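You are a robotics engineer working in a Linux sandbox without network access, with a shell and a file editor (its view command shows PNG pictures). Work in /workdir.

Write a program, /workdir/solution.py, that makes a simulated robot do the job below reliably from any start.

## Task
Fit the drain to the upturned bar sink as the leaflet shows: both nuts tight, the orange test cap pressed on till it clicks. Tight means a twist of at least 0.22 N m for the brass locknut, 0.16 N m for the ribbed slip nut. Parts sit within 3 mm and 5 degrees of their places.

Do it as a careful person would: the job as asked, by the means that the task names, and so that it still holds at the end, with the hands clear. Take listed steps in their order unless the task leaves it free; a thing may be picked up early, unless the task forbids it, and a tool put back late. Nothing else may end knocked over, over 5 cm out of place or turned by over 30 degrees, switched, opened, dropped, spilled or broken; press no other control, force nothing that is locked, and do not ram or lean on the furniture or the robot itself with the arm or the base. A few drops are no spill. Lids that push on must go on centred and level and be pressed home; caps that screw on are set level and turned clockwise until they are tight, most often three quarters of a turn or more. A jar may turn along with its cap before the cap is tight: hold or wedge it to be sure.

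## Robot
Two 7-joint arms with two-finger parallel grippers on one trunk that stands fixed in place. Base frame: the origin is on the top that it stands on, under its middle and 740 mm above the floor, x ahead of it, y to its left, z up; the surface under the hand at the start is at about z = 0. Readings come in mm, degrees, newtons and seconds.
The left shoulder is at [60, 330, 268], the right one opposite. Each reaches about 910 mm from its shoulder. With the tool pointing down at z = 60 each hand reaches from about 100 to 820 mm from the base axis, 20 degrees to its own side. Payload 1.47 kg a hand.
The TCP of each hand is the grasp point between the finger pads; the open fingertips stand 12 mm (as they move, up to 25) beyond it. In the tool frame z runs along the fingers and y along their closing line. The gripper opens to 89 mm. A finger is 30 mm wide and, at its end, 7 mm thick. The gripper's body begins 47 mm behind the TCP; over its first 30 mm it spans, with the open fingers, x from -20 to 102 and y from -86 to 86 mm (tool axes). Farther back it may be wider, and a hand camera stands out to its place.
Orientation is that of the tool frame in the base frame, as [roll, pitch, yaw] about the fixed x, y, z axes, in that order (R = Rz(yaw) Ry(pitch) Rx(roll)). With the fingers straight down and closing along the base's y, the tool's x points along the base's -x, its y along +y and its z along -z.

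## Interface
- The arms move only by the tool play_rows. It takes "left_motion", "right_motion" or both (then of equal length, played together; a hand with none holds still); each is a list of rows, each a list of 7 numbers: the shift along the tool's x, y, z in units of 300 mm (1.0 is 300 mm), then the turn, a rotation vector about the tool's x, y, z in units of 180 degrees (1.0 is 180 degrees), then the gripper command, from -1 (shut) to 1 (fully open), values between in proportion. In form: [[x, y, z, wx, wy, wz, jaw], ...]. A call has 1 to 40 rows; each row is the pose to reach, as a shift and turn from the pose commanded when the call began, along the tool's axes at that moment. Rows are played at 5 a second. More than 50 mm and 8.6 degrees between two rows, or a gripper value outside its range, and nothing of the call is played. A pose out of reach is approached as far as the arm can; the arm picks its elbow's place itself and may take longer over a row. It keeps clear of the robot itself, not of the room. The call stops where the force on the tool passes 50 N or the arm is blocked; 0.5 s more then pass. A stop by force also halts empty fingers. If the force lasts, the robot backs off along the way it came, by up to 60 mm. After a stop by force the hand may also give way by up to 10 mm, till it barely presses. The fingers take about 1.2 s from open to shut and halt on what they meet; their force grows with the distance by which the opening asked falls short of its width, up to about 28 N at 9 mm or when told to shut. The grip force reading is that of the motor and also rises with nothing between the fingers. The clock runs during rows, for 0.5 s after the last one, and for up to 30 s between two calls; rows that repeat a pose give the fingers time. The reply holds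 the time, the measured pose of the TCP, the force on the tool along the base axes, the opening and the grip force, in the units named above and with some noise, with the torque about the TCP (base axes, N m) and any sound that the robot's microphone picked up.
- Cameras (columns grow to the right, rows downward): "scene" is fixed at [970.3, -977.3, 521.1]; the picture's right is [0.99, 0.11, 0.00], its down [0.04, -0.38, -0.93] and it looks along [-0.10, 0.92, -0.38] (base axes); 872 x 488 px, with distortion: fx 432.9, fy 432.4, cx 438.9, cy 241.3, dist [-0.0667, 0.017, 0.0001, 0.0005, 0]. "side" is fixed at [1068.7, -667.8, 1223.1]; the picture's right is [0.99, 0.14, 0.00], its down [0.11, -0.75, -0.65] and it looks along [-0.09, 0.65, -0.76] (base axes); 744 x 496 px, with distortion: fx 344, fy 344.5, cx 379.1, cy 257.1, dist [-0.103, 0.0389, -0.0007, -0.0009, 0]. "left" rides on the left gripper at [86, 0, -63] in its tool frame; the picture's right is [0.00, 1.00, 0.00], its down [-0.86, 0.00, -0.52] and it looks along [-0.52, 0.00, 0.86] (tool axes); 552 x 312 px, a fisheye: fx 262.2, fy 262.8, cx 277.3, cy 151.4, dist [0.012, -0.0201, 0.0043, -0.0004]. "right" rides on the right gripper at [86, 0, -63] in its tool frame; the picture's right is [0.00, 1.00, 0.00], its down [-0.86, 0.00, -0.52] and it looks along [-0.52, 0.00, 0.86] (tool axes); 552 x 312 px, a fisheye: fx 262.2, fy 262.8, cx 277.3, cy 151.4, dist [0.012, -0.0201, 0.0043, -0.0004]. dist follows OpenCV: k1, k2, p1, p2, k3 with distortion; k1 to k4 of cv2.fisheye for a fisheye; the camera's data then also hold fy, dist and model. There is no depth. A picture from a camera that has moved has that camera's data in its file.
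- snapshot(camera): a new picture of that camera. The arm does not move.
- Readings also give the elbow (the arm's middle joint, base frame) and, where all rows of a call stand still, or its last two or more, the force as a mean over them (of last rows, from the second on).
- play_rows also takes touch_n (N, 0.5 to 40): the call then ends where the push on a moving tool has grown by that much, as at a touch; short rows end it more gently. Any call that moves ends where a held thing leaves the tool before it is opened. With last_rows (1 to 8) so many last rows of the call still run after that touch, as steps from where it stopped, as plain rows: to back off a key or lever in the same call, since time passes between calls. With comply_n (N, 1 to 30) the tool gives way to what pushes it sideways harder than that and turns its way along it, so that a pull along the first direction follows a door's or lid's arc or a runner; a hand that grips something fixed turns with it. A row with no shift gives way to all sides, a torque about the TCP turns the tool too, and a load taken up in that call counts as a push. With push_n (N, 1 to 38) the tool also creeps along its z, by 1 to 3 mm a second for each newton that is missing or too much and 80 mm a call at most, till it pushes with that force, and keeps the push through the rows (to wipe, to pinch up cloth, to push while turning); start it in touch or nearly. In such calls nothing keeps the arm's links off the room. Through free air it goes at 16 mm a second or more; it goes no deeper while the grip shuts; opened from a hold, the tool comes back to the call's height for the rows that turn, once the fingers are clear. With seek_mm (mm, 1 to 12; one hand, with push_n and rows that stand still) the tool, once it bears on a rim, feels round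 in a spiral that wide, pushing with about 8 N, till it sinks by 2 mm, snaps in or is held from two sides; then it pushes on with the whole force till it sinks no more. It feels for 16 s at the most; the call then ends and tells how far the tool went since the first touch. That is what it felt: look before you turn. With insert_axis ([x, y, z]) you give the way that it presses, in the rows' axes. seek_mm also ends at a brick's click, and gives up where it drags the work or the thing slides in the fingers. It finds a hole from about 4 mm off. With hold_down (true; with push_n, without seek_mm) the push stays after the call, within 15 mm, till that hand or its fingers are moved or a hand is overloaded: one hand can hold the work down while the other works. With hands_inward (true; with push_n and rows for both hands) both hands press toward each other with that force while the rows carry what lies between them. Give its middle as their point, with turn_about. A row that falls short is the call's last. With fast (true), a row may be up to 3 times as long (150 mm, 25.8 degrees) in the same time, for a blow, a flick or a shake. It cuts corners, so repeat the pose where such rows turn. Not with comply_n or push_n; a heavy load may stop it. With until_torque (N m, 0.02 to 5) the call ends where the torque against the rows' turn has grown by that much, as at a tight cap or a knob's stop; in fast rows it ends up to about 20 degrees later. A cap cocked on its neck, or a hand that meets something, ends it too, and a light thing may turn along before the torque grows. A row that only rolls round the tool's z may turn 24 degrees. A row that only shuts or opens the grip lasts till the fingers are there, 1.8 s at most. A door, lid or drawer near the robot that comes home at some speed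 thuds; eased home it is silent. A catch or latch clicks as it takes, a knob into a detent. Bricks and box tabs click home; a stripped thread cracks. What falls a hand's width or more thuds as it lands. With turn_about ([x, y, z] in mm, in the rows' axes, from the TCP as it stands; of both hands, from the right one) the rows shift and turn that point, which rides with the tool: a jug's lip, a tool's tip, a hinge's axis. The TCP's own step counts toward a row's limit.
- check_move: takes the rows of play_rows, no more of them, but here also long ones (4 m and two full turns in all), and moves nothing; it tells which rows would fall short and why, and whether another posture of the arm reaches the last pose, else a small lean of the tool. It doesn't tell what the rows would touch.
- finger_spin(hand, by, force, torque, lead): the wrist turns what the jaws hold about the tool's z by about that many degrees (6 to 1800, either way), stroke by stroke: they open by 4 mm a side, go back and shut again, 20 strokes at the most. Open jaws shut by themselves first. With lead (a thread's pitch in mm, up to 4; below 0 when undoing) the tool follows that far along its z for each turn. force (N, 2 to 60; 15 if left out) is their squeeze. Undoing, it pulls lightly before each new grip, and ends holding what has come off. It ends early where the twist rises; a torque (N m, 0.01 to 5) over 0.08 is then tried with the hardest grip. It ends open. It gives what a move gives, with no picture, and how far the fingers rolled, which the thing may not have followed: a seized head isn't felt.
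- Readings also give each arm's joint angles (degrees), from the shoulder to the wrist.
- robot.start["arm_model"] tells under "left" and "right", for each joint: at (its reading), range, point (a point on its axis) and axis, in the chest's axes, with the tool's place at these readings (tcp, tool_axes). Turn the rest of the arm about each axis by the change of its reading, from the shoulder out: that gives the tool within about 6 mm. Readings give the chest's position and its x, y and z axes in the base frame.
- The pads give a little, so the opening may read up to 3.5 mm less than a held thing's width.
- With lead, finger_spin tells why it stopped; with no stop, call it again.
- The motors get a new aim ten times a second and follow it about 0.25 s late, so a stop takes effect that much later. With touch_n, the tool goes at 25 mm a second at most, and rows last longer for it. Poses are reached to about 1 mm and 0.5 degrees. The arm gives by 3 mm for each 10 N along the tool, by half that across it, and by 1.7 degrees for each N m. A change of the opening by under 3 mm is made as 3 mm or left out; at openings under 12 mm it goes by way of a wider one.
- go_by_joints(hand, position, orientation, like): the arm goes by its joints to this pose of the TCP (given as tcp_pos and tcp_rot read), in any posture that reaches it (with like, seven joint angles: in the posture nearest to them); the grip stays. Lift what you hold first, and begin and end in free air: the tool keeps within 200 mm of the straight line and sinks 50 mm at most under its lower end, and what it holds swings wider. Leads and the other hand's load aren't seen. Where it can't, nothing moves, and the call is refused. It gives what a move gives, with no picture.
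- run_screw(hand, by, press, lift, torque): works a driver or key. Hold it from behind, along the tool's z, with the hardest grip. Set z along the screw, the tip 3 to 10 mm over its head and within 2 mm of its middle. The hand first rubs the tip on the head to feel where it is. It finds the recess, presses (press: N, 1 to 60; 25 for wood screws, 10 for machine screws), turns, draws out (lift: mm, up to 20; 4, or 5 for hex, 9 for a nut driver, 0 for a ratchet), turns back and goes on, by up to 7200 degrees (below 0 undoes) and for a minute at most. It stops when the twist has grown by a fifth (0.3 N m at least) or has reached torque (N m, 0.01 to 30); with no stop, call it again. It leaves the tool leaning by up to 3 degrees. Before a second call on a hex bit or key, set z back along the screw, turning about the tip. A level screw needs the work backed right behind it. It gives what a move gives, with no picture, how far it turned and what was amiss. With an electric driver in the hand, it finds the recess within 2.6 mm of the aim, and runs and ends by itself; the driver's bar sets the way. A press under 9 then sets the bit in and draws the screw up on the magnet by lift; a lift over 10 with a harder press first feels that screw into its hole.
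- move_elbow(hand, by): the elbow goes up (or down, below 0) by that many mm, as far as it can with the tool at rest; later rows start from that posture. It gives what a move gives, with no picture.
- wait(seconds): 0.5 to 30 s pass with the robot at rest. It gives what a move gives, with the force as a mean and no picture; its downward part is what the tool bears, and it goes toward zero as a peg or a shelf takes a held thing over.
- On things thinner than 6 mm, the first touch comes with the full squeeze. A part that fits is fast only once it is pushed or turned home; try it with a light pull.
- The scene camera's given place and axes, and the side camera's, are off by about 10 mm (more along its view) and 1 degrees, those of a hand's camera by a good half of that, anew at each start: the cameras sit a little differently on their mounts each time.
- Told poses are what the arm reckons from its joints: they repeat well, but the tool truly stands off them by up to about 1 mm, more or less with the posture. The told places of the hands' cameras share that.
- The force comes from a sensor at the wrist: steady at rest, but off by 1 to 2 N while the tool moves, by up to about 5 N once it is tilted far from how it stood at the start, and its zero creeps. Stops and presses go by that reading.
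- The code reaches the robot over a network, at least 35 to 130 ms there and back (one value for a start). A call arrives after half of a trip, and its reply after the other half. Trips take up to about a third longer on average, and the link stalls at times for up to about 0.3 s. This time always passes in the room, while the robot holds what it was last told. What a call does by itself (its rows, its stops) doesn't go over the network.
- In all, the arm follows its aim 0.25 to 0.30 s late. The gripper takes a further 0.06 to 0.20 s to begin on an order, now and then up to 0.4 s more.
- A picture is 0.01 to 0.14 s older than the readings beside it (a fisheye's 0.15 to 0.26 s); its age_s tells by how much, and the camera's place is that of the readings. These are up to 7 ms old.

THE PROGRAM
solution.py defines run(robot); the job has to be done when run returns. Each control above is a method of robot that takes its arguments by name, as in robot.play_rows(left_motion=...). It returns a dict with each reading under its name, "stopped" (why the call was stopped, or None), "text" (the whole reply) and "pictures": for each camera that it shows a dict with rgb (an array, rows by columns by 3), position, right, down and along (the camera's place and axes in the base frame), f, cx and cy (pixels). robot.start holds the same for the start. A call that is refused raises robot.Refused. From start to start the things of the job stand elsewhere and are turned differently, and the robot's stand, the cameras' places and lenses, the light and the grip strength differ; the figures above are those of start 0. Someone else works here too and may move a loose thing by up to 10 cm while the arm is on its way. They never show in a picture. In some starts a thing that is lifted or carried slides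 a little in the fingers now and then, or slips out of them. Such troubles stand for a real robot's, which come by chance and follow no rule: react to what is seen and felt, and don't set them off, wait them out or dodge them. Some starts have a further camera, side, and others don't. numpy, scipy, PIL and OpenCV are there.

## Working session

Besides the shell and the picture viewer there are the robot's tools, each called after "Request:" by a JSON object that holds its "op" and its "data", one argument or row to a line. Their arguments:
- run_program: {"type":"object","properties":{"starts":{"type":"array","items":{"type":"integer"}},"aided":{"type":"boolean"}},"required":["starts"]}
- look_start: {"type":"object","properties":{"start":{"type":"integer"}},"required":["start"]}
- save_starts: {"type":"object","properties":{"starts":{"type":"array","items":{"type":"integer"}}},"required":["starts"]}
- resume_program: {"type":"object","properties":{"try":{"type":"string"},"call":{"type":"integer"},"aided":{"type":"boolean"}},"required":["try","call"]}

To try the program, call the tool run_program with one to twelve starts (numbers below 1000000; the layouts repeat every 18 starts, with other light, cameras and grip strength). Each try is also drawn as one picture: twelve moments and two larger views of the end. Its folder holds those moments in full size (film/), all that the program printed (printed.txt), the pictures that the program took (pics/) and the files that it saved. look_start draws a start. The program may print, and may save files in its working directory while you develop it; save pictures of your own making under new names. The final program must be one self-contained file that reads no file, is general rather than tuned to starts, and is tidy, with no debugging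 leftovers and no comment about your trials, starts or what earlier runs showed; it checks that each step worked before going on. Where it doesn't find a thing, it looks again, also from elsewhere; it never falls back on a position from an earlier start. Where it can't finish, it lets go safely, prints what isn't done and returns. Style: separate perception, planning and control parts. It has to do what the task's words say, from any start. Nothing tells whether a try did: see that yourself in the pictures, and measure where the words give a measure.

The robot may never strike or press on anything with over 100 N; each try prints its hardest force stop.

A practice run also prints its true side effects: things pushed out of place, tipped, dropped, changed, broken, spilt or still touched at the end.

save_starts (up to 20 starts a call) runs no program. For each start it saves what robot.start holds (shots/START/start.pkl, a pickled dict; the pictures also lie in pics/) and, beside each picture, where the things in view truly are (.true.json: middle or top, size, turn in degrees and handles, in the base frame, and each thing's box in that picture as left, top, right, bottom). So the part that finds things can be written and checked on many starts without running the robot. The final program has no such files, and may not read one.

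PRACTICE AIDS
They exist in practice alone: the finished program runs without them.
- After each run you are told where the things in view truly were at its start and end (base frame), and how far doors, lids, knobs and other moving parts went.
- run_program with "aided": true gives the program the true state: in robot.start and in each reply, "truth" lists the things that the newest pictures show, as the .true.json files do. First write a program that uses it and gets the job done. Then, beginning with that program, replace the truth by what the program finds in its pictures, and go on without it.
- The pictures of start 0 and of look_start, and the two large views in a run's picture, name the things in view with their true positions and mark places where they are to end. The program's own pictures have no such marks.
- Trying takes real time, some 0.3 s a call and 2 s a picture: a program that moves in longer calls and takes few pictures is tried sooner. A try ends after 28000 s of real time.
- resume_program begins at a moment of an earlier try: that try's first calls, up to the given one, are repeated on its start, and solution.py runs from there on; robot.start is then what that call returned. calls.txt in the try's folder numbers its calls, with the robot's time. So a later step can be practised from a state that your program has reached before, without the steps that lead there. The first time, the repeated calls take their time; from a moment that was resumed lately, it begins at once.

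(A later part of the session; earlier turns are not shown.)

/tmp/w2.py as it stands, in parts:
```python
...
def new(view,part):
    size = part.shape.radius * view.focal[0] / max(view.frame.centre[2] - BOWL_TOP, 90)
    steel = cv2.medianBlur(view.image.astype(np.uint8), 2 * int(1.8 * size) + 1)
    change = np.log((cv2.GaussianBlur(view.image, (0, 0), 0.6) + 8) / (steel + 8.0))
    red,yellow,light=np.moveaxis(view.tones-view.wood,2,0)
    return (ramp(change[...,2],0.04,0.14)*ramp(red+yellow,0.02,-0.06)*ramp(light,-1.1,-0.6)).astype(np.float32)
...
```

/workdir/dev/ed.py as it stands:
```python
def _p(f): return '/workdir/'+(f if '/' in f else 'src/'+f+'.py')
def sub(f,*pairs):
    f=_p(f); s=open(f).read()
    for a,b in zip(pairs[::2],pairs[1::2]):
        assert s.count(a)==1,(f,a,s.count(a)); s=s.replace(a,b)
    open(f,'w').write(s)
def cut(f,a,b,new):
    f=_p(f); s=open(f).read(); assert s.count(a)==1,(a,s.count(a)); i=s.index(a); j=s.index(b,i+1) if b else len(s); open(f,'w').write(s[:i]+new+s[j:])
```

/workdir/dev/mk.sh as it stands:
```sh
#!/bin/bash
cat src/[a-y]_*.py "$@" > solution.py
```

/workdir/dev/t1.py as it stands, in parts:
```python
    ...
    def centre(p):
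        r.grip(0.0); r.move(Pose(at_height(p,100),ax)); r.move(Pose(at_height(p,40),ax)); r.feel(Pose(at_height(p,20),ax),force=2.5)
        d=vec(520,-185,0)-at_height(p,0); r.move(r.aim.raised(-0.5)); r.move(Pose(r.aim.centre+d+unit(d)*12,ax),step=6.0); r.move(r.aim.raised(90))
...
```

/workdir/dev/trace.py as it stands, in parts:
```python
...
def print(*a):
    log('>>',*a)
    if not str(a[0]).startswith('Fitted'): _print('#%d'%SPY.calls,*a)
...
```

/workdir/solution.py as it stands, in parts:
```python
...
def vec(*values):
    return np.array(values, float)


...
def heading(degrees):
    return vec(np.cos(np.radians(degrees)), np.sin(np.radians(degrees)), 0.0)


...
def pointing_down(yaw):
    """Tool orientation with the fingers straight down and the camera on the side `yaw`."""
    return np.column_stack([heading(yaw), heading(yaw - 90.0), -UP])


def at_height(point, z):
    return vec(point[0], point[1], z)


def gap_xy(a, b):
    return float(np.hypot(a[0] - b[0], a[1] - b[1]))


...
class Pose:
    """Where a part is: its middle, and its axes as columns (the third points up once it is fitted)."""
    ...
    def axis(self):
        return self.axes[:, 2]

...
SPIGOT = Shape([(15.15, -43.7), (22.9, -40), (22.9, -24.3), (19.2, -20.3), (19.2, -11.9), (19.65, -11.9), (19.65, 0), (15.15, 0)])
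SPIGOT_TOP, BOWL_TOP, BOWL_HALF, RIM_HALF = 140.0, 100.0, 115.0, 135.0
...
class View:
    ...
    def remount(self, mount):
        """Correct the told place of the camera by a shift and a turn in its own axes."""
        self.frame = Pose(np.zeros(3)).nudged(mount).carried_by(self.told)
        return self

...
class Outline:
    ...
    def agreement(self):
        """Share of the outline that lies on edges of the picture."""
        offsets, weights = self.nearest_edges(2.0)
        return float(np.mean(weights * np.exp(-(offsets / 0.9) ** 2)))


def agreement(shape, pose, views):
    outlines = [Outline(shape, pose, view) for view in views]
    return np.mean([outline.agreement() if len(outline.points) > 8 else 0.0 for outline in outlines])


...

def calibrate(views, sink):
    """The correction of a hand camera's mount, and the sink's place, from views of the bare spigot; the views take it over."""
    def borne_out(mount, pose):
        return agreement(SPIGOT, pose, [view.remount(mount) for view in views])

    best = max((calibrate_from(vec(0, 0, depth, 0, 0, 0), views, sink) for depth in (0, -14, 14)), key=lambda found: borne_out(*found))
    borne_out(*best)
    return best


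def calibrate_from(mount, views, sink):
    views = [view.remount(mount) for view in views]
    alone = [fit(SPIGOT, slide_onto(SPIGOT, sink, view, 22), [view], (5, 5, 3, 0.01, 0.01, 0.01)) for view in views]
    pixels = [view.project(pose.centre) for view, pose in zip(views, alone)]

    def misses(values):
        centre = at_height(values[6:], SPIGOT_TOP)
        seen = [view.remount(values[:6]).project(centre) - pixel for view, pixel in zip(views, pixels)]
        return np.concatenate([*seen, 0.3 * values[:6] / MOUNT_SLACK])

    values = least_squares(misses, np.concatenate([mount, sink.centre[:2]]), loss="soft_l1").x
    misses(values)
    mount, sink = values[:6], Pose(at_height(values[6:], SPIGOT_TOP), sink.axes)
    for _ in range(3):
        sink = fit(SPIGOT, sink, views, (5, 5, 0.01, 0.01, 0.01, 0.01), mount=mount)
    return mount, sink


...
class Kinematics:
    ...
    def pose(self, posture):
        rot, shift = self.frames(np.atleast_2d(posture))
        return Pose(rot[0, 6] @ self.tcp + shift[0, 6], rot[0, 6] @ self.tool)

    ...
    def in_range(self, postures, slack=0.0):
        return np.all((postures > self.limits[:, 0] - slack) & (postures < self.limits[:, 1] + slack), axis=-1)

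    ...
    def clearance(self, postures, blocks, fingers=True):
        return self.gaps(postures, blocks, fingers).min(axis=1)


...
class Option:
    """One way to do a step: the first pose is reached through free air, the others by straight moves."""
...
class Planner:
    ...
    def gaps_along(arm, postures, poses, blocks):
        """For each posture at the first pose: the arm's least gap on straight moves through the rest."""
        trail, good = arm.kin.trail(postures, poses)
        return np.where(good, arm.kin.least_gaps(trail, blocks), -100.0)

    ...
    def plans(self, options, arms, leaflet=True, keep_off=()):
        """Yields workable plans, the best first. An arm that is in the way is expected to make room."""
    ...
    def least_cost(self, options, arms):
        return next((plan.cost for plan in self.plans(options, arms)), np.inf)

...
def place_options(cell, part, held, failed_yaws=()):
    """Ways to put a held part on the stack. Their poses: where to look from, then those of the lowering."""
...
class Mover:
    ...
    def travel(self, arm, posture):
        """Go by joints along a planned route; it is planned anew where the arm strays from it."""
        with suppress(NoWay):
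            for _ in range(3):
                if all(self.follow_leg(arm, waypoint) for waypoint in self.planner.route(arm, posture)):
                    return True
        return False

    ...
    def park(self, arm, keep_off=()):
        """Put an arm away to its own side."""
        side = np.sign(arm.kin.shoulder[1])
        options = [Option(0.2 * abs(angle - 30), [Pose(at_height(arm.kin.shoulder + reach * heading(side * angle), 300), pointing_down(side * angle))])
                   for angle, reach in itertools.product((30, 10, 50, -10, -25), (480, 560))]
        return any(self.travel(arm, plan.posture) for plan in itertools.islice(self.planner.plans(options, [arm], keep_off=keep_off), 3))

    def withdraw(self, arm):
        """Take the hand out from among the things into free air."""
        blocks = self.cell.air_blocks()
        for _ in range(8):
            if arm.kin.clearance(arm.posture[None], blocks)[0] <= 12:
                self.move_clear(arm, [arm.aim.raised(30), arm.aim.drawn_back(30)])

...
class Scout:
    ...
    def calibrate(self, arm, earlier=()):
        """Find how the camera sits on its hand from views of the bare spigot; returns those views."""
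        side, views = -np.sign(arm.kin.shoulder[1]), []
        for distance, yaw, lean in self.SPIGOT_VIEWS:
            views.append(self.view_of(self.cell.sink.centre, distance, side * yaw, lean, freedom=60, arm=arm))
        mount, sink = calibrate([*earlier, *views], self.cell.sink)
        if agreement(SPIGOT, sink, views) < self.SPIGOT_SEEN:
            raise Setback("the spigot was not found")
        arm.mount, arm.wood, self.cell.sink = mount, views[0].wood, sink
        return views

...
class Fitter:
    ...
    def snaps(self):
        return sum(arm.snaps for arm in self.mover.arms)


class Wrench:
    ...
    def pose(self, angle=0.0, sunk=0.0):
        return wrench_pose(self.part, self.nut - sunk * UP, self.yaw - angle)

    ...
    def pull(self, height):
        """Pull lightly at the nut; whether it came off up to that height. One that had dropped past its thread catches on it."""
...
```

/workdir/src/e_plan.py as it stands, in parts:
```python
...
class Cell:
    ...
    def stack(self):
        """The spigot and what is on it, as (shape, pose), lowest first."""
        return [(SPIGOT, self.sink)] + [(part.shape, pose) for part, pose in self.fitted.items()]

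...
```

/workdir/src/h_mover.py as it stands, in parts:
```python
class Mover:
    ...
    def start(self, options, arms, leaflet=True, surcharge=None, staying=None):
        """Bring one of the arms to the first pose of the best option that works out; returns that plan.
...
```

```bash
cd /workdir && cat src/f_grasp.py; dev/mk.sh; awk 'length>120' solution.py | wc -l; awk 'length>130' solution.py | wc -l; awk 'length>140' solution.py | wc -l; python -m pyflakes solution.py 2>&1 | head -5; python -m black --version; python -m pycodestyle --version
```

```text
PRE_OPEN, PINCH_OPENING = 15.0, 40.0
TAMPS = ((44.0, 117.0), (50.0, 0.0))  # openings, and how low the spigot lets the fingertips go with each
STANDOFFS = (115.0, 50.0)
PALM = 47.0
STROKE_RESERVE = 30.0
DRAG, HANDOVER_GAP = 40.0, 70.0
WASHER_LEAN = 17.0  # with more, the fingers meet the spigot before the washer's collar is in it
SLANTS = ((50, 0), (58, 2), (42, 4), (68, 6), (80, 12), (90, 16), (100, 22), (115, 44), (130, 48))
CAMERA_PLACE, CAMERA_AXIS = vec(86, 0, -63), unit(vec(-0.52, 0, 0.86))


def leaning(yaw, lean):
    """Tool orientation with the camera on the side `yaw`, and the fingers tipped towards that side by `lean`."""
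    return pointing_down(yaw) @ turn((0, lean, 0))


def view_options(target, distance, yaw, lean, freedom=30):
    """Tool poses from which the hand's camera has the target in the middle, as near to the given view as may be."""
    options = []
    for turned, tipped, nearer in itertools.product(range(-freedom, freedom + 1, 15), (0, -12, 12, -24, 24), (0, 0.12)):
        axes = leaning(yaw + turned, lean + tipped)
        tool = Pose(target - axes @ (CAMERA_PLACE + distance * (1 - nearer) * CAMERA_AXIS), axes)
        options.append(Option(0.3 * abs(turned) + 0.5 * abs(tipped) + 60 * nearer, [tool]))
    return options


def floor_under(part, pose):
    """Height that the fingertips may go down to beside a part; astride the rings' rails that is their board."""
    level = min(LEVELS, key=lambda height: abs(height - part.shape.lowest(pose)))
    return BOARD_TOP if level == RAIL_TOP and not part.offset else level


def grasp_pose(part, pose, axes, floor):
    """Tool pose that holds the part with this orientation, and how far the fingertips then reach past its band.

    Leaning fingers meet the floor with one corner; where that leaves too little hold, the part is taken nearer to it.
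    """
    band, slope = pose.place(vec(0, 0, part.band)) + part.offset * axes[:, 1], axes[2, 0]
    corner = 15.0 * abs(slope) + (part.width / 2 + 7) * abs(axes[2, 1])
    room = band[2] - corner - floor - (0.6 if part.offset else 0.0 if part in RINGS else 1.5)
    lacking = (part.overlap[1] + 1.2) * -axes[2, 2] - room
    aside = np.clip(lacking / abs(slope), 0, 7) if abs(slope) > 0.15 and pose.tilt < 60 and not part.offset else 0.0
    overlap = min(part.overlap[0], (room + aside * abs(slope)) / -axes[2, 2])
    return Pose(band - axes @ vec(-aside * np.sign(slope), 0, fingertip(part.width) - overlap), axes), overlap


def lying_orientations(pose, slants):
    """Tool orientations that close across a lying tube, at the given angles to its axis, each with what it costs."""
    side = unit(np.cross(UP, pose.axis))
    for (slant, cost), flip in itertools.product(slants, (1, -1)):
        down = turn(side, -slant) @ -pose.axis
        yield np.column_stack([np.cross(flip * side, down), flip * side, down]), cost


def upright_orientations(cell, part, pose, across):
    """Tool orientations whose closing line is square to the part's axis, each with what it costs.

    `across` is the bearing at which the fingers had best close, if there is one.
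    """
    if part.shape.flats:
        yaws = bearing(pose.axes[:, 0]) + 22.5 + np.arange(0, 360, 45)
    else:
        yaws = np.arange(0, 360, 15) + (bearing((cell.board or cell.bench).axes[:, 0]) if across is None else across)
    for yaw, lean in itertools.product(yaws, (0, 12, -12, 24, -24, 36, -36)):
        closing = unit(np.cross(-pose.axis, heading(yaw)))
        axes = np.column_stack([np.cross(closing, -pose.axis), closing, -pose.axis]) @ turn((0, lean, 0))
        askew = 0.0 if across is None else abs(wrap(yaw - 90 - across, 180))
        if axes[2, 2] < -0.72 and askew < 28:
            yield axes, 0.9 * abs(lean) + 0.6 * askew + 40 * abs(closing[2])


def grasp_options(cell, part, across=None, failed=()):
    """Ways to take a loose part; those like the tool poses that have failed cost more.

    Where something is in the fingers' way, the tube is taken nearer to its flange.
    """
    shifts = (0, 15, 30) if part is TAILPIECE and cell.loose[part].tilt > 60 else (0,)
    pose, options = cell.loose[part], []
    lowest, pose = floor_under(part, pose), pose.turned_over() if pose.tilt > 120 else pose
    blocks = cell.part_blocks(but=part) + [cell.bowl(-10 if lowest == BOWL_TOP else 0)]
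    if gap_xy(pose.centre, cell.sink.centre) > 12:
        blocks += [shape.bounds(at) for shape, at in cell.stack()]
    for axes, cost in lying_orientations(pose, SLANTS) if pose.tilt > 60 else upright_orientations(cell, part, pose, across):
        for shift, floor in itertools.product(shifts, sorted({lowest, max(lowest, BOARD_TOP)})):
            tool, overlap = grasp_pose(part, pose.drawn_back(shift), axes, floor)
            poses = [tool.drawn_back(distance) for distance in STANDOFFS] + [tool]
            near = blocks + (cell.board_blocks() if floor < BOARD_TOP else [])
            gap = min(hand_gap(at, part.width + PRE_OPEN, near) for at in (poses[1], tool.drawn_back(25), tool))
            repeats = sum((axes[:, 1] @ other.axes[:, 1]) ** 4 for other in failed if gap_xy(other.centre, tool.centre) < 25)
            if overlap >= part.overlap[1] and gap > 1.5:
                drawbacks = max(15 - gap, 0) + 15 * (floor > lowest) + 1.2 * shift + 40 * repeats
                options.append(Option(cost + drawbacks, poses, overlap - part.overlap[1]))
                break
    return options


def drag_options(cell, part):
    """Ways to put a corner of the shut fingers in or on a part by the bowl and draw it out: above, near, down and away."""
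    pose, blocks, options = cell.loose[part], [cell.bowl(), *cell.part_blocks(but=part)], []
    local = cell.sink.local(pose.centre)[:2]
    if not 0 < np.abs(local).max() - BOWL_HALF < 70 or pose.centre[2] > 50:
        return []
    out = cell.sink.axes[:, :2] @ (np.sign(local) * (np.abs(local) == np.abs(local).max()))
    slack = max(part.shape.profile[:, 0].min() - 5, 0) if pose.tilt < 60 else 0.0
    for askew, lean in itertools.product((0, 20, -20, 40, -40), (-20, -28, 40, 48)):
        axes = leaning(bearing(out) + askew + 180 * (lean > 0), lean)
        down = Pose(at_height(pose.centre, -3) - axes @ vec(-15 * np.sign(lean), 0, fingertip(0)), axes)
        near, away = down.raised(2 * pose.centre[2] + 12), Pose(down.centre + (DRAG + slack) * out, axes)
        gap = min(hand_gap(at, 0.0, blocks) for at in (near, down, away))
        if gap > 1.5:
            options.append(Option(0.2 * abs(askew) + max(15 - gap, 0), [near.drawn_back(130), near, down, away]))
    return options


def shove_options(cell, part):
    """Ways to put the shut fingers in a ring that lies on the spigot's top and push it to the middle: as for dragging."""
    ring, options = cell.fitted[part].centre, []
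    way, height = unit(at_height(cell.sink.centre - ring, 0)), SPIGOT_TOP + 1.2 + fingertip(0)
    for angle in (0, 180, 25, -25, 155, -155):
        axes = pointing_down(bearing(way) + angle)
        down, across = (Pose(at_height(point, height), axes) for point in (ring - 4 * way, cell.sink.centre + 10 * way))
        options.append(Option(0.4 * abs(wrap(angle, 180)), [down.raised(70), down.raised(15), down, across]))
    return options


def offer_options(cell, held, side):
    """Ways to hold a part out to the hand on that side, top first and away from the stack."""
    options = []
    for x, y, askew, roll in itertools.product((450, 550, 650), (-200, 0, 200), (0, -30, 30), range(0, 360, 45)):
        pose = Pose(vec(x, y, 330), frame_on(heading(90 * side + askew)) @ turn(UP, roll))
        if gap_xy(pose.centre, cell.sink.centre) > 110:
            options.append(Option(0.1 * abs(askew) + 0.02 * abs(y), [held.carrier(pose)]))
    return options


def takeover_options(part, pose, giver):
    """Ways to take a part from its top end, the fingers between those of the hand that gives it: far, and near."""
    options = []
    for flip, lean in itertools.product((1, -1), (0, 12, 24)):
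        closing = flip * unit(np.cross(pose.axis, giver.axes[:, 1]))
        axes = np.column_stack([np.cross(closing, -pose.axis), closing, -pose.axis]) @ turn((0, lean, 0))
        tool = Pose(pose.place(part.band * UP) - axes[:, 2] * (fingertip(part.width) - part.overlap[0]), axes)
        options.append(Option(0.2 * lean, [tool.drawn_back(2 * HANDOVER_GAP), tool.drawn_back(HANDOVER_GAP)]))
    return options


def lay_down_options(cell, part, held, origin):
    """Ways to lay a part on the bare bench near where it lay, turned to any side."""
    lying, options = part.flattened(origin), []
    rest = lying.centre[2] - part.shape.lowest(lying)
    for offset, angle in itertools.product(disc(380, 45), range(0, 360, 45)):
        pose = Pose(at_height(lying.centre + offset, rest), turn(UP, angle) @ lying.axes)
        if cell.is_free(pose.place(np.outer((-25, 0, 25), UP)), 42):
            tool = held.carrier(pose)
            options.append(Option(np.linalg.norm(offset) / 4, [tool.raised(110), tool.raised(15), tool]))
    return options


def tool_holding(held, centre, yaw):
    """Tool pose that puts a part, held at `held` in the tool frame, upright at `centre`; the fingers close along yaw - 90."""
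    side = unit(vec(0, 1, 0) - held.axis * held.axis[1])
    axes = turn(UP, yaw) @ np.array([np.cross(held.axis, side), -side, held.axis])
    return Pose(centre - axes @ held.centre, axes)


def lowering(cell, part, held, target, yaw):
    """Tool poses that bring a held part down on the stack: high enough to see, just over the top, and at the lowest."""
    top, tips = cell.stack_top(), held.local(np.array([(x, 0, fingertip(part.width)) for x in (-15, 15)]))
    heights = top + 60 - part.shape.low, top + max(8 - part.shape.low, 6 - tips[:, 2].min()), part.release[0]
    over, near, down = (tool_holding(held, at_height(target, height), yaw) for height in heights)
    palm = down.centre[2] + (PALM - 5) * -down.axis[2] - 20 * abs(down.axes[2, 0])
    return [over, near, down.raised(max(top - palm, 0.0) if part is SLIP_NUT else 0.0)]


def vantage(part, held, tool, point):
    """The nearest pose behind the given one from which the hand's camera sees the point past the held part."""
    back = -unit(at_height(tool.axis, 0))
    axes = turn(np.cross(back, UP), max(130 - tool.tilt, 0)) @ tool.axes
    for distance in range(0, 240, 15):
        at = Pose(tool.centre + distance * back, axes)
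        hidden = part.shape.bounds(held.carried_by(at)).hides(point, at.place(CAMERA_PLACE))
        if not hidden and unit(at.local(point) - CAMERA_PLACE) @ CAMERA_AXIS > 0.9:
            return Pose(at.centre + min(distance, 25) * back, axes)
    return tool


def place_options(cell, part, held, failed_yaws=()):
    """Ways to put a held part on the stack. Their poses: where to look from, then those of the lowering."""
    top, options = at_height(cell.sink.centre, cell.stack_top()), []
    for yaw in range(0, 360, 30):
        poses = lowering(cell, part, held, top, yaw)
        repeats = sum(abs(wrap(yaw - failed)) < 50 for failed in failed_yaws)
        if hand_gap(poses[-1], part.width, [cell.bowl()]) > 0:
            options.append(Option(20.0 * repeats, [vantage(part, held, poses[0], top), *poses]))
    return options


def probe_groups(part):
    """Where a part is tried round the aim, nearest first. Its place is less sure along the pads (x) than across them."""
    grid = 1.7 * part.play * np.array([(i + j / 2, 0.866 * j, 0) for i, j in itertools.product(range(-7, 8), repeat=2)])
    far = np.linalg.norm(grid / vec(1.65, 1, 1), axis=1)
    grid, far = grid[np.argsort(far)], np.sort(far)
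    return [grid[(far >= low) & (far < high)] for low, high in ((0, 0.1), (0, 1.5), (1.5, 2.5), (2.5, 3.4))]


def wrench_pose(part, nut, yaw):
    """Tool pose whose fingers hold a nut on the spigot."""
    thread = THREADS[part]
    axes = leaning(yaw, thread.lean)
    return Pose(nut - axes[:, 2] * (fingertip(part.width) - thread.overlap), axes)


def wrench_options(part, pose):
    """Ways to reach a nut and to turn it through a stroke. Their poses: far, near, holding, and along the stroke."""
    yaws = bearing(pose.axes[:, 0]) + 22.5 + np.arange(0, 360, 45) if part.shape.flats else np.arange(0, 360, 20)
    options = []
    for (rank, stroke), yaw in itertools.product(enumerate(THREADS[part].strokes), yaws):
        arc = [wrench_pose(part, pose.centre, yaw - angle) for angle in np.arange(0, stroke + STROKE_RESERVE + 1, 30)]
        options.append(Option(12.0 * rank, [arc[0].drawn_back(100).raised(50), arc[0].drawn_back(55), *arc], stroke))
    return options


def press_options(top):
    """Shut fingertips straight down on a point: high above it, just above it, and pressing."""
    return [Option(0.0, [Pose(top + UP * (fingertip(0) + rise), pointing_down(yaw)) for rise in (70, 6, -15)]) for yaw in range(0, 360, 30)]


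def tamp_options(cell, part, askew):
    """Fingertips astride the spigot, over a ring that is hung up: above it, near it, and down in two stages.

    One finger is best over the ring's high side, or `askew` degrees round from there.
    """
    tips = [(TAMPS[0][0], SPIGOT_TOP + 45), (TAMPS[0][0], SPIGOT_TOP + 5)]
    tips += [(opening, max(lowest, part.rest + part.shape.high - 1)) for opening, lowest in TAMPS]
    options = []
    for angle in range(0, 360, 30):
        axes = pointing_down(bearing(cell.fitted[part].axis) + 90 + askew + angle)
        poses = [Pose(at_height(cell.sink.centre, z + fingertip(opening)), axes) for opening, z in tips]
        options.append(Option(0.4 * abs(wrap(angle, 180)), poses))
    return options


def pinch_options(leaflet, shift):
    """Ways to pinch the leaflet's top edge and to slide it along that edge."""
    face, options = leaflet_face(leaflet), []
    for along, side, swing in itertools.product((-40, -100, -160), (90, -90), (0, 20, -20, 40, -40)):
        axes = face.axes @ turn(UP, side) @ turn((0, swing, 0))
        tool = Pose(face.place(vec(0, along, 18)) - fingertip(0) * axes[:, 2], axes)
        options.append(Option(0.15 * abs(swing), [tool.drawn_back(90), tool, Pose(tool.centre + shift, axes)]))
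    return options


def is_hooked(cell, kin, posture):
    """Whether the arm reaches forward over the rod behind the bench, with its elbow behind it and well short of its free end."""
    rod = cell.rail(300.0)
    elbow = (kin.balls(posture[None])[0, kin.ball_link == 2][-1] - rod.centre) @ rod.axes
    return kin.clearance(posture[None], [rod])[0] < 0 and elbow[0] < 0 and elbow[1] > 70 - rod.half[1]


def unhooking(posture):
    """Postures that lead the left arm's elbow round the rod's free end, leaning back while the shoulder swings."""
    return np.array([posture, (min(posture[0], 0), -58, 0, 120, 0, 70, 0.8 * posture[6]), (-72, -70, 0, 103, 0, 64, 0.4 * posture[6]),
                     (-105, -67, 15, 102, 0, 62, 0.2 * posture[6]), (-110, -40, 70, 105, 10, 62, 0), (-125, -22, 120, 105, 15, 60, 0)])


def leaflet_shift(cell, kin, route):
    """The least slide of the leaflet along its edge that takes it out of the route's way."""
    postures = evenly_spaced(route, 80)
    for distance in range(0, 200, 10):
        shift = -distance * cell.leaflet.axes[:, 1]
        moved = replace(cell, leaflet=Pose(cell.leaflet.centre + shift, cell.leaflet.axes))
        if kin.gaps(postures, moved.leaflet_blocks())[:, :-1].min() > 18:
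            return shift
    raise Setback("the leaflet cannot be moved out of the left arm's way")
78
22
3
python3.13: No module named pyflakes
python3.13: No module named black
python3.13: No module named pycodestyle
```

```bash
cd /workdir && cat > dev/wrapl.py <<'E'
# wraps over-long lines at the best bracket-level break; checks that the syntax tree stays the same
import ast,glob,io,tokenize,sys
LIM=120
def breaks(line):
    """(cost, position, indent) of the places where a line may be broken"""
    out=[];stack=[];toks=[]
    try:
        for t in tokenize.generate_tokens(io.StringIO(line+'\n').readline): toks.append(t)
    except (tokenize.TokenError,IndentationError): pass
    instr=0
    for i,t in enumerate(toks):
        if t.type==tokenize.FSTRING_START: instr+=1
        if t.type==tokenize.FSTRING_END: instr-=1
        if instr: continue
        if t.string in('(','[','{') and t.type==tokenize.OP: stack.append(t.end[1])
        elif t.string in(')',']','}') and t.type==tokenize.OP and stack: stack.pop()
        elif stack:
            if t.string==',' and t.type==tokenize.OP: out.append((len(stack)*10+1,t.end[1],stack[-1]))
            elif t.type==tokenize.NAME and t.string in('for','if','and','or'): out.append((len(stack)*10+(0 if t.string=='for' else 0.5),t.start[1],stack[-1]))
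            elif t.type==tokenize.OP and t.string in '+-' and line[t.end[1]]==' ': out.append((len(stack)*10+2,t.start[1],stack[-1]))
    return out
for f in sorted(glob.glob('/workdir/src/*.py')):
    src=open(f).read(); L=src.split('\n'); new=[]
    for line in L:
        if len(line)>LIM and '"""' not in line and '  # ' not in line:
            c=[(cost,-p,ind) for cost,p,ind in breaks(line) if p<=LIM and ind+len(line[p:].strip())<=LIM and ind<62 and len(line[p:].strip())>8]
            if c and min(c)[0]<23:
                cost,p,ind=min(c); p=-p; new+=[line[:p].rstrip(),' '*ind+line[p:].strip()]; print('  '+new[-2].strip()[-40:],'//',new[-1].strip()[:50]); continue
        new.append(line)
    out='\n'.join(new); assert ast.dump(ast.parse(out))==ast.dump(ast.parse(src)),f
    if '-w' in sys.argv: open(f,'w').write(out)
E
python dev/wrapl.py -w | cut -c1-100 | wc -l; awk 'length>120 {print FILENAME": "$0}' src/*.py
```

```text
55
src/c_workplace.py:     """The correction of a hand camera's mount, and the sink's place, from views of the bare spigot; the views take it over."""
src/c_x_find.py:     """Sightings of a part that has fallen on the top of the bowl or on the rim round it. Steel glints, so they count for less."""
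src/c_y_close.py:     """The pose of a loose part from close views. It most likely lies flat on one of the levels, or else leans on one."""
src/c_y_close.py:     """The pose of a cup, turned over if the view asks for that: at its open end it is darker inside the rim than on it."""
src/d_kin.py:         seed = first[random.integers(len(first))][0] if random.random() < 0.6 else start + (goal - start) * random.random()
src/e_plan.py:         return part.seat - 4.5 < pose.centre[2] < part.rest + 2.8 and pose.tilt < 6 and gap_xy(pose.centre, self.sink.centre) < 3
src/e_plan.py:         return pose.centre[2] + part.shape.radius * np.hypot(*pose.axis[:2]) > SPIGOT_TOP and gap_xy(pose.centre, self.sink.centre) > 3
src/e_plan.py:         """Postures that take the elbow away, with the tool at rest, where straight moves would bring it near the rod."""
src/e_plan.py:             free = np.logical_and.accumulate((kin.clearance(swing, blocks, fingers=False) > least) & kin.in_range(swing, 4.0))
src/f_grasp.py:     """Ways to put a corner of the shut fingers in or on a part by the bowl and draw it out: above, near, down and away."""
src/f_grasp.py:     """Ways to put the shut fingers in a ring that lies on the spigot's top and push it to the middle: as for dragging."""
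src/f_grasp.py:     """Tool pose that puts a part, held at `held` in the tool frame, upright at `centre`; the fingers close along yaw - 90."""
src/f_grasp.py:     """Where a part is tried round the aim, nearest first. Its place is less sure along the pads (x) than across them."""
src/f_grasp.py:     """Whether the arm reaches forward over the rod behind the bench, with its elbow behind it and well short of its free end."""
src/g_arm.py:         """Torque (N m) with which the tool is held back when it turns clockwise about an upright line through the point."""
src/h_mover.py:         options = [Option(0.2 * abs(angle - 30), [Pose(at_height(arm.kin.shoulder + reach * heading(side * angle), 300), pointing_down(side * angle))])
src/h_mover.py:         """Bring the left elbow round the rod. Its shoulder would sweep the leaflet, so the right hand holds that aside."""
src/j_fitter.py:             self.placing_costs[key] = max(self.mover.planner.least_cost(place_options(self.cell, part, held), [arm]) - 10, 0)
src/j_fitter.py:             arm.feel(arm.aim.raised(-4.0), force=2.5)  # a thin ring needs the fingertips right on the top that it lies on
src/j_fitter.py:         """Turn a nut that rests on its thread stroke by stroke until it is tight; whether it is then seen on its seat."""
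src/j_fitter.py:         """Try the nut with a light pull. One that comes off is turned over: upside down it looks the same but takes no thread."""
src/j_fitter.py:         """Pull lightly at the nut; whether it came off up to that height. One that had dropped past its thread catches on it."""
src/k_job.py:         """Take the part, if possible in such a way that it can go on the spigot; draw it out first where it is hemmed in."""
```

```bash
cd /workdir && python - <<'E'
exec(open('/workdir/dev/ed.py').read())
cut('c_workplace','def calibrate(views, sink):','def calibrate_from','''def calibrate(views, sink):
    """The correction of a hand camera's mount, and the sink's place, from views of the bare spigot."""
    trials = [calibrate_from(vec(0, 0, depth, 0, 0, 0), views, sink) for depth in (0, -14, 14)]
    scores = [agreement(SPIGOT, pose, [view.remount(mount) for view in views]) for mount, pose in trials]
    return trials[np.argmax(scores)]


''')
sub('i_scout','''        mount, sink = calibrate([*earlier, *views], self.cell.sink)
''','''        mount, sink = calibrate([*earlier, *views], self.cell.sink)
        for view in (*earlier, *views):
            view.remount(mount)
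''')
sub('c_x_find','Sightings of a part that has fallen on the top of the bowl or on the rim round it. Steel glints, so they count for less.','Sightings of a part that has fallen on the bowl or on the rim round it. Steel glints, so they count for less.')
sub('c_y_close','The pose of a loose part from close views. It most likely lies flat on one of the levels, or else leans on one.','The pose of a loose part from close views. It most likely lies flat on a level, or else leans on one.',
 'The pose of a cup, turned over if the view asks for that: at its open end it is darker inside the rim than on it.','The pose of a cup, turned over if the view asks for that: its open end is darker inside the rim than on it.')
sub('d_kin','''        seed = first[random.integers(len(first))][0] if random.random() < 0.6 else start + (goal - start) * random.random()
''','''        if random.random() < 0.6:
            seed = first[random.integers(len(first))][0]
        else:
            seed = start + (goal - start) * random.random()
''')
sub('e_plan','''        return part.seat - 4.5 < pose.centre[2] < part.rest + 2.8 and pose.tilt < 6 and gap_xy(pose.centre, self.sink.centre) < 3
''','''        is_low = part.seat - 4.5 < pose.centre[2] < part.rest + 2.8
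        return is_low and pose.tilt < 6 and gap_xy(pose.centre, self.sink.centre) < 3
''','''        return pose.centre[2] + part.shape.radius * np.hypot(*pose.axis[:2]) > SPIGOT_TOP and gap_xy(pose.centre, self.sink.centre) > 3
''','''        high_side = pose.centre[2] + part.shape.radius * np.hypot(*pose.axis[:2])
        return high_side > SPIGOT_TOP and gap_xy(pose.centre, self.sink.centre) > 3
''','Postures that take the elbow away, with the tool at rest, where straight moves would bring it near the rod.','Postures that swing the elbow away, the tool at rest, where straight moves would bring it near the rod.',
'''            free = np.logical_and.accumulate((kin.clearance(swing, blocks, fingers=False) > least) & kin.in_range(swing, 4.0))
            free &= self.gaps_along(arm, swing, poses, blocks) > least
''','''            free = (kin.clearance(swing, blocks, fingers=False) > least) & kin.in_range(swing, 4.0)
            free = np.logical_and.accumulate(free) & (self.gaps_along(arm, swing, poses, blocks) > least)
''')
sub('f_grasp','Ways to put a corner of the shut fingers in or on a part by the bowl and draw it out: above, near, down and away.','Ways to draw a part away from the bowl with a corner of the shut fingers: above, near, down and away.',
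 "Ways to put the shut fingers in a ring that lies on the spigot's top and push it to the middle: as for dragging.","Ways to push a ring on the spigot's top to the middle with the shut fingers: above, near, down and across.",
 'Tool pose that puts a part, held at `held` in the tool frame, upright at `centre`; the fingers close along yaw - 90.','Tool pose that puts a held part upright at `centre`, with the fingers closing along `yaw` - 90.',
 'Where a part is tried round the aim, nearest first. Its place is less sure along the pads (x) than across them.','Where a part is tried round the aim, nearest first. Its place is less sure along the pads (x) than across.',
 'Whether the arm reaches forward over the rod behind the bench, with its elbow behind it and well short of its free end.',"Whether the arm reaches over the rod behind the bench, its elbow behind the rod and short of the free end.",
 '''def pinch_options(''','''def park_options(shoulder):
    """Places for an idle hand, out to its own side."""
    options = []
    for angle, reach in itertools.product((30, 10, 50, -10, -25), (480, 560)):
        yaw = np.sign(shoulder[1]) * angle
        tool = Pose(at_height(shoulder + reach * heading(yaw), 300), pointing_down(yaw))
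        options.append(Option(0.2 * abs(angle - 30), [tool]))
    return options


def pinch_options(''')
sub('g_arm','Torque (N m) with which the tool is held back when it turns clockwise about an upright line through the point.','Torque (N m) that holds the tool back when it turns clockwise about an upright line through the point.')
cut('h_mover','        side = np.sign(arm.kin.shoulder[1])\n        options = [Option(0.2','    def withdraw','''        plans = self.planner.plans(park_options(arm.kin.shoulder), [arm], keep_off=keep_off)
        return any(self.travel(arm, plan.posture) for plan in itertools.islice(plans, 3))

''')
sub('h_mover','Bring the left elbow round the rod. Its shoulder would sweep the leaflet, so the right hand holds that aside.','Bring the left elbow round the rod, while the right hand holds the leaflet out of its way.')
sub('j_fitter','''            self.placing_costs[key] = max(self.mover.planner.least_cost(place_options(self.cell, part, held), [arm]) - 10, 0)
''','''            cost = self.mover.planner.least_cost(place_options(self.cell, part, held), [arm])
            self.placing_costs[key] = max(cost - 10, 0)
''','# a thin ring needs the fingertips right on the top that it lies on','# a thin ring needs the fingertips right down on the top',
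'Turn a nut that rests on its thread stroke by stroke until it is tight; whether it is then seen on its seat.','Turn a nut down its thread stroke by stroke until it is tight; whether it is then seen on its seat.',
'Try the nut with a light pull. One that comes off is turned over: upside down it looks the same but takes no thread.','Try the nut with a light pull. One that comes off is turned over: upside down it takes no thread.',
'Pull lightly at the nut; whether it came off up to that height. One that had dropped past its thread catches on it.','Whether a light pull lifts the nut off to that height. One that has dropped past its thread catches on it.')
sub('k_job','Take the part, if possible in such a way that it can go on the spigot; draw it out first where it is hemmed in.','Take the part, if possible so that it can go on the spigot; draw it out first where it is hemmed in.')
def head(f,title,text):
    s=open(_p(f)).read(); bar='# '+'-'*118+'\n'
    open(_p(f),'w').write('\n\n'+bar+'# '+title+': '+text+'\n'+bar+'\n'+s.lstrip('\n'))
head('b_parts','Models','solids, poses, and the measures of the parts')
head('c_view','Perception','finding things by laying their edges and colours on the pictures of the hand cameras')
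head('d_kin','Planning',"the arms' kinematics, free routes, and the ways in which each step can be done")
head('g_arm','Control','moving the arms, looking round, and the handwork')
head('k_job','The job','the steps in their order, each checked and tried again where it did not work')
s=open(_p('a_geom')).read()
open(_p('a_geom'),'w').write('''"""Fits the drain to the upturned bar sink.

The hand cameras find the sink, the bench and the seven parts. The parts then go on the spigot in the leaflet's order:
gasket, friction ring, locknut, washer, tailpiece, slip nut and test cap. Each is looked at before it is taken, in the
hand and on the spigot; the nuts are turned until the wrist feels them tight, and the cap is pressed until it snaps.

Lengths are in mm and angles in degrees, in the base frame unless another is named.
"""
'''+s)
E
awk 'length>120 {print FILENAME": "$0}' src/*.py; dev/mk.sh; python - <<'E'
import ast,re,collections
src=open('/workdir/solution.py').read(); t=ast.parse(src)
words=collections.Counter(re.findall(r'[A-Za-z_]\w*',src))
names=set()
for n in ast.walk(t):
    if isinstance(n,(ast.FunctionDef,ast.ClassDef)): names.add(n.name)
    if isinstance(n,ast.Name) and isinstance(n.ctx,ast.Store): names.add(n.id)
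    if isinstance(n,ast.Attribute) and isinstance(n.ctx,ast.Store): names.add(n.attr)
print('once:',[n for n in names if words[n]<2])
for f in ast.walk(t):
    if isinstance(f,ast.FunctionDef):
        st={n.id for n in ast.walk(f) if isinstance(n,ast.Name) and isinstance(n.ctx,ast.Store)}|{a.arg for a in f.args.args}
        ld={n.id for n in ast.walk(f) if isinstance(n,ast.Name) and isinstance(n.ctx,ast.Load)}
        u=st-ld-{'_','self'}
        if u: print(f.name,u)
print(len(src.split('\n')))
E
diff <(cat dev/bak/src_ctx15a/[a-y]_*.py) solution.py | grep '^>' | grep -v '"""' | sed -n '12,200p' | cut -c1-125 | awk 'NR<=110' 
```

```text
once: ['__eq__', '__hash__']
edges {'eye'}
sweep {'above'}
set_down {'above'}
screw_down {'thread'}
press_cap {'deep'}
unless_handy {'arm'}
2815
>                                 np.uint8)
>         return pose.centre[2] + np.min(self.profile[:, 1] * pose.axis[2]
>                                        - self.profile[:, 0] * np.hypot(*pose.axis[:2]))
>         rims = np.vstack([self.ring(radius, height, np.radians(np.arange(0, 360, 15)))[0]
>                           for radius, height in self.profile])
>         balls += [(x, side * (opening / 2 + r), tip - back, r)
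>                   for back, r in ((3.5, 3.5), (9, 4), (15, 4.5), (22, 5), (30, 6), (40, 7))]
> SPIGOT = Shape([(15.15, -43.7), (22.9, -40), (22.9, -24.3), (19.2, -20.3), (19.2, -11.9), (19.65, -11.9), (19.65, 0),
>                 (15.15, 0)])
> GASKET = Part("rubber gasket", ring_shape(23.6, 29.8, 4), "black", 11, (6.0, -1.0), (139, 152), 102, 102, offset=24.2,
>               play=1.4)
> TAILPIECE = Part("tailpiece",
>                  Shape([(14.5, -37.5), (18.9, -37.5), (18.9, -36.5), (15.75, -36.5), (15.75, 37.5), (14.5, 37.5)]),
> THREADS = {LOCKNUT: Thread(0.42, 0.28, 0, 3.0, (270, 180, 90), 18),
>            SLIP_NUT: Thread(0.34, 0.215, -38, 8.0, (120, 90, 60), 6)}
> # ----------------------------------------------------------------------------------------------------------------------
> # Perception: finding things by laying their edges and colours on the pictures of the hand cameras
> # ----------------------------------------------------------------------------------------------------------------------
> 
>         angle = np.interp(np.linalg.norm(flat, axis=-1, keepdims=True),
>                           angles * np.polyval(self.dist, angles ** 2), angles)
>     values = cv2.remap(image, pixels.reshape(len(pixels), -1, 2), None, cv2.INTER_LINEAR,
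>                        borderMode=cv2.BORDER_REPLICATE)
>         return np.concatenate([np.sum((o.view.project(moved.place(o.points)) - o.pixels) * o.normals, axis=1)
>                                for o in outlines])
>         outlines = [o for o in (Outline(shape, pose.nudged(state, axes), view, others) for view in views)
>                     if len(o.points) > 8]
>         grid = best[1] + np.array([(x, y, 0) for x in np.arange(-spread, spread + 1, step)
>                                    for y in np.arange(-spread, spread + 1, step)])
>     trials = [calibrate_from(vec(0, 0, depth, 0, 0, 0), views, sink) for depth in (0, -14, 14)]
>     scores = [agreement(SPIGOT, pose, [view.remount(mount) for view in views]) for mount, pose in trials]
>     return trials[np.argmax(scores)]
>     "orange": lambda red, yellow, light: ramp(red, 0.15,
>                                               0.28) * ramp(yellow, -0.06, 0.06) * ramp(red - 0.6 * yellow, -0.02, 0.08),
>     inside, outside = (sample(colours, pixels[:, None] + shifts).mean(axis=0)
>                        for pixels in (view.project(surface[seen]), beyond))
>     return [turn(heading(360 * i / count), tilt) @ turn(UP, spin) for tilt, count in tilts for i in range(count)
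>             for spin in spins]
>     poses = [sighting.pose
>              for sighting in found] + ([found[0].pose.reversed()] if 60 < found[0].pose.tilt < 120 else [])
>     slides += [(x, 6, droop, angle) for x in (0, -10, 10) for droop in (-12, 12)
>                for angle in (0, -15, 15) if part.offset]
>     starts = [(pose.nudged(vec(x, 0, z, droop, angle, 0), axes),
>                min(0.04 * abs(x), 0.2) + 0.008 * abs(z) + 0.005 * np.hypot(droop, angle))
>     return best_fit(part, view, starts,
>                     (1.5 if part is TAILPIECE else 0.3, 0.7, 1.5, 1.0 if part.offset else 0.3, 3, 0.3), axes)
>     found = [Sighting(pose, outline.agreement() if len(outline.points) > 30 else 0.0)
>              for pose, outline in zip(poses, outlines)]
>     slants = ((0, 9.5, 18), (5, to_top - 9, 36), (7, to_top - 3, 20),
>               (8, to_top + 2, 0)) if part in RINGS else ((0, 4, 13),)
>         found += [(rest_on(shape, start, level, views, tilt_slack),
>                    handicap + 0.1 * (overhangs and level == BOARD_TOP)) for level in levels]
>     scores = [agreement(shape, at, views) - handicap - 0.2 * ramp(shape.depth_in(at, cell.tops()), 1.5, 5.0)
>               for at, handicap in found]
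> 
> 
> # ----------------------------------------------------------------------------------------------------------------------
> # Planning: the arms' kinematics, free routes, and the ways in which each step can be done
> # ----------------------------------------------------------------------------------------------------------------------
> 
>         self.capsules = [(link, self.shoulder + mirror * a, self.shoulder + mirror * b, r)
>                          for link, a, b, r in LINK_CAPSULES]
>         self.capsules += [(6, self.tcp + self.tool @ a, self.tcp + self.tool @ b, r)
>                           for a, b, r in HAND_CAPSULES + FINGER_CAPSULES]
>         own = np.sqrt(squares[:, far, None] + squares[:, None, near]
>                       - 2 * balls[:, far] @ np.swapaxes(balls[:, near], 1, 2))
>         postures = np.array([(first, second, 0, 0, 0, 0, 0) for first in range(-180, 181, 3)
>                              for second in range(-120, 121, 3)], float)
>         if random.random() < 0.6:
>             seed = first[random.integers(len(first))][0]
>         else:
>             seed = start + (goal - start) * random.random()
>     return np.column_stack([np.interp(np.linspace(0, lengths[-1], count), lengths, joint)
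>                             for joint in np.transpose(route)])
>         is_low = part.seat - 4.5 < pose.centre[2] < part.rest + 2.8
>         return is_low and pose.tilt < 6 and gap_xy(pose.centre, self.sink.centre) < 3
>         high_side = pose.centre[2] + part.shape.radius * np.hypot(*pose.axis[:2])
>         return high_side > SPIGOT_TOP and gap_xy(pose.centre, self.sink.centre) > 3
>             free = (kin.clearance(swing, blocks, fingers=False) > least) & kin.in_range(swing, 4.0)
>             free = np.logical_and.accumulate(free) & (self.gaps_along(arm, swing, poses, blocks) > least)
>             gains = np.where(free,
>                              np.minimum(self.gaps_along(arm, swing, poses, rod), 32) - np.arange(len(swing)), -100.0)
>             rated = [self.rate(arm, option, blocks + [self.other(arm).kin.column], room)
>                      for arm, room in zip(arms, rooms)]
>     for axes, cost in lying_orientations(pose,
>                                          SLANTS) if pose.tilt > 60 else upright_orientations(cell, part, pose, across):
>             repeats = sum((axes[:, 1] @ other.axes[:, 1]) ** 4
>                           for other in failed if gap_xy(other.centre, tool.centre) < 25)
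>     return [Option(0.0, [Pose(top + UP * (fingertip(0) + rise), pointing_down(yaw)) for rise in (70, 6, -15)])
>             for yaw in range(0, 360, 30)]
> def park_options(shoulder):
>     options = []
>     for angle, reach in itertools.product((30, 10, 50, -10, -25), (480, 560)):
>         yaw = np.sign(shoulder[1]) * angle
>         tool = Pose(at_height(shoulder + reach * heading(yaw), 300), pointing_down(yaw))
>         options.append(Option(0.2 * abs(angle - 30), [tool]))
>     return options
> 
> 
>     return np.array([posture, (min(posture[0], 0), -58, 0, 120, 0, 70, 0.8 * posture[6]),
>                      (-72, -70, 0, 103, 0, 64, 0.4 * posture[6]),
>                      (-105, -67, 15, 102, 0, 62,
>                       0.2 * posture[6]), (-110, -40, 70, 105, 10, 62, 0), (-125, -22, 120, 105, 15, 60, 0)])
> # ----------------------------------------------------------------------------------------------------------------------
> # Control: moving the arms, looking round, and the handwork
> # ----------------------------------------------------------------------------------------------------------------------
> 
>         return Pose(self.reading("tcp_pos"),
>                     Rotation.from_euler("xyz", self.reading("tcp_rot"), degrees=True).as_matrix())
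>         self.snaps += any(line.startswith("heard") and ("snap" in line or "click" in line)
```

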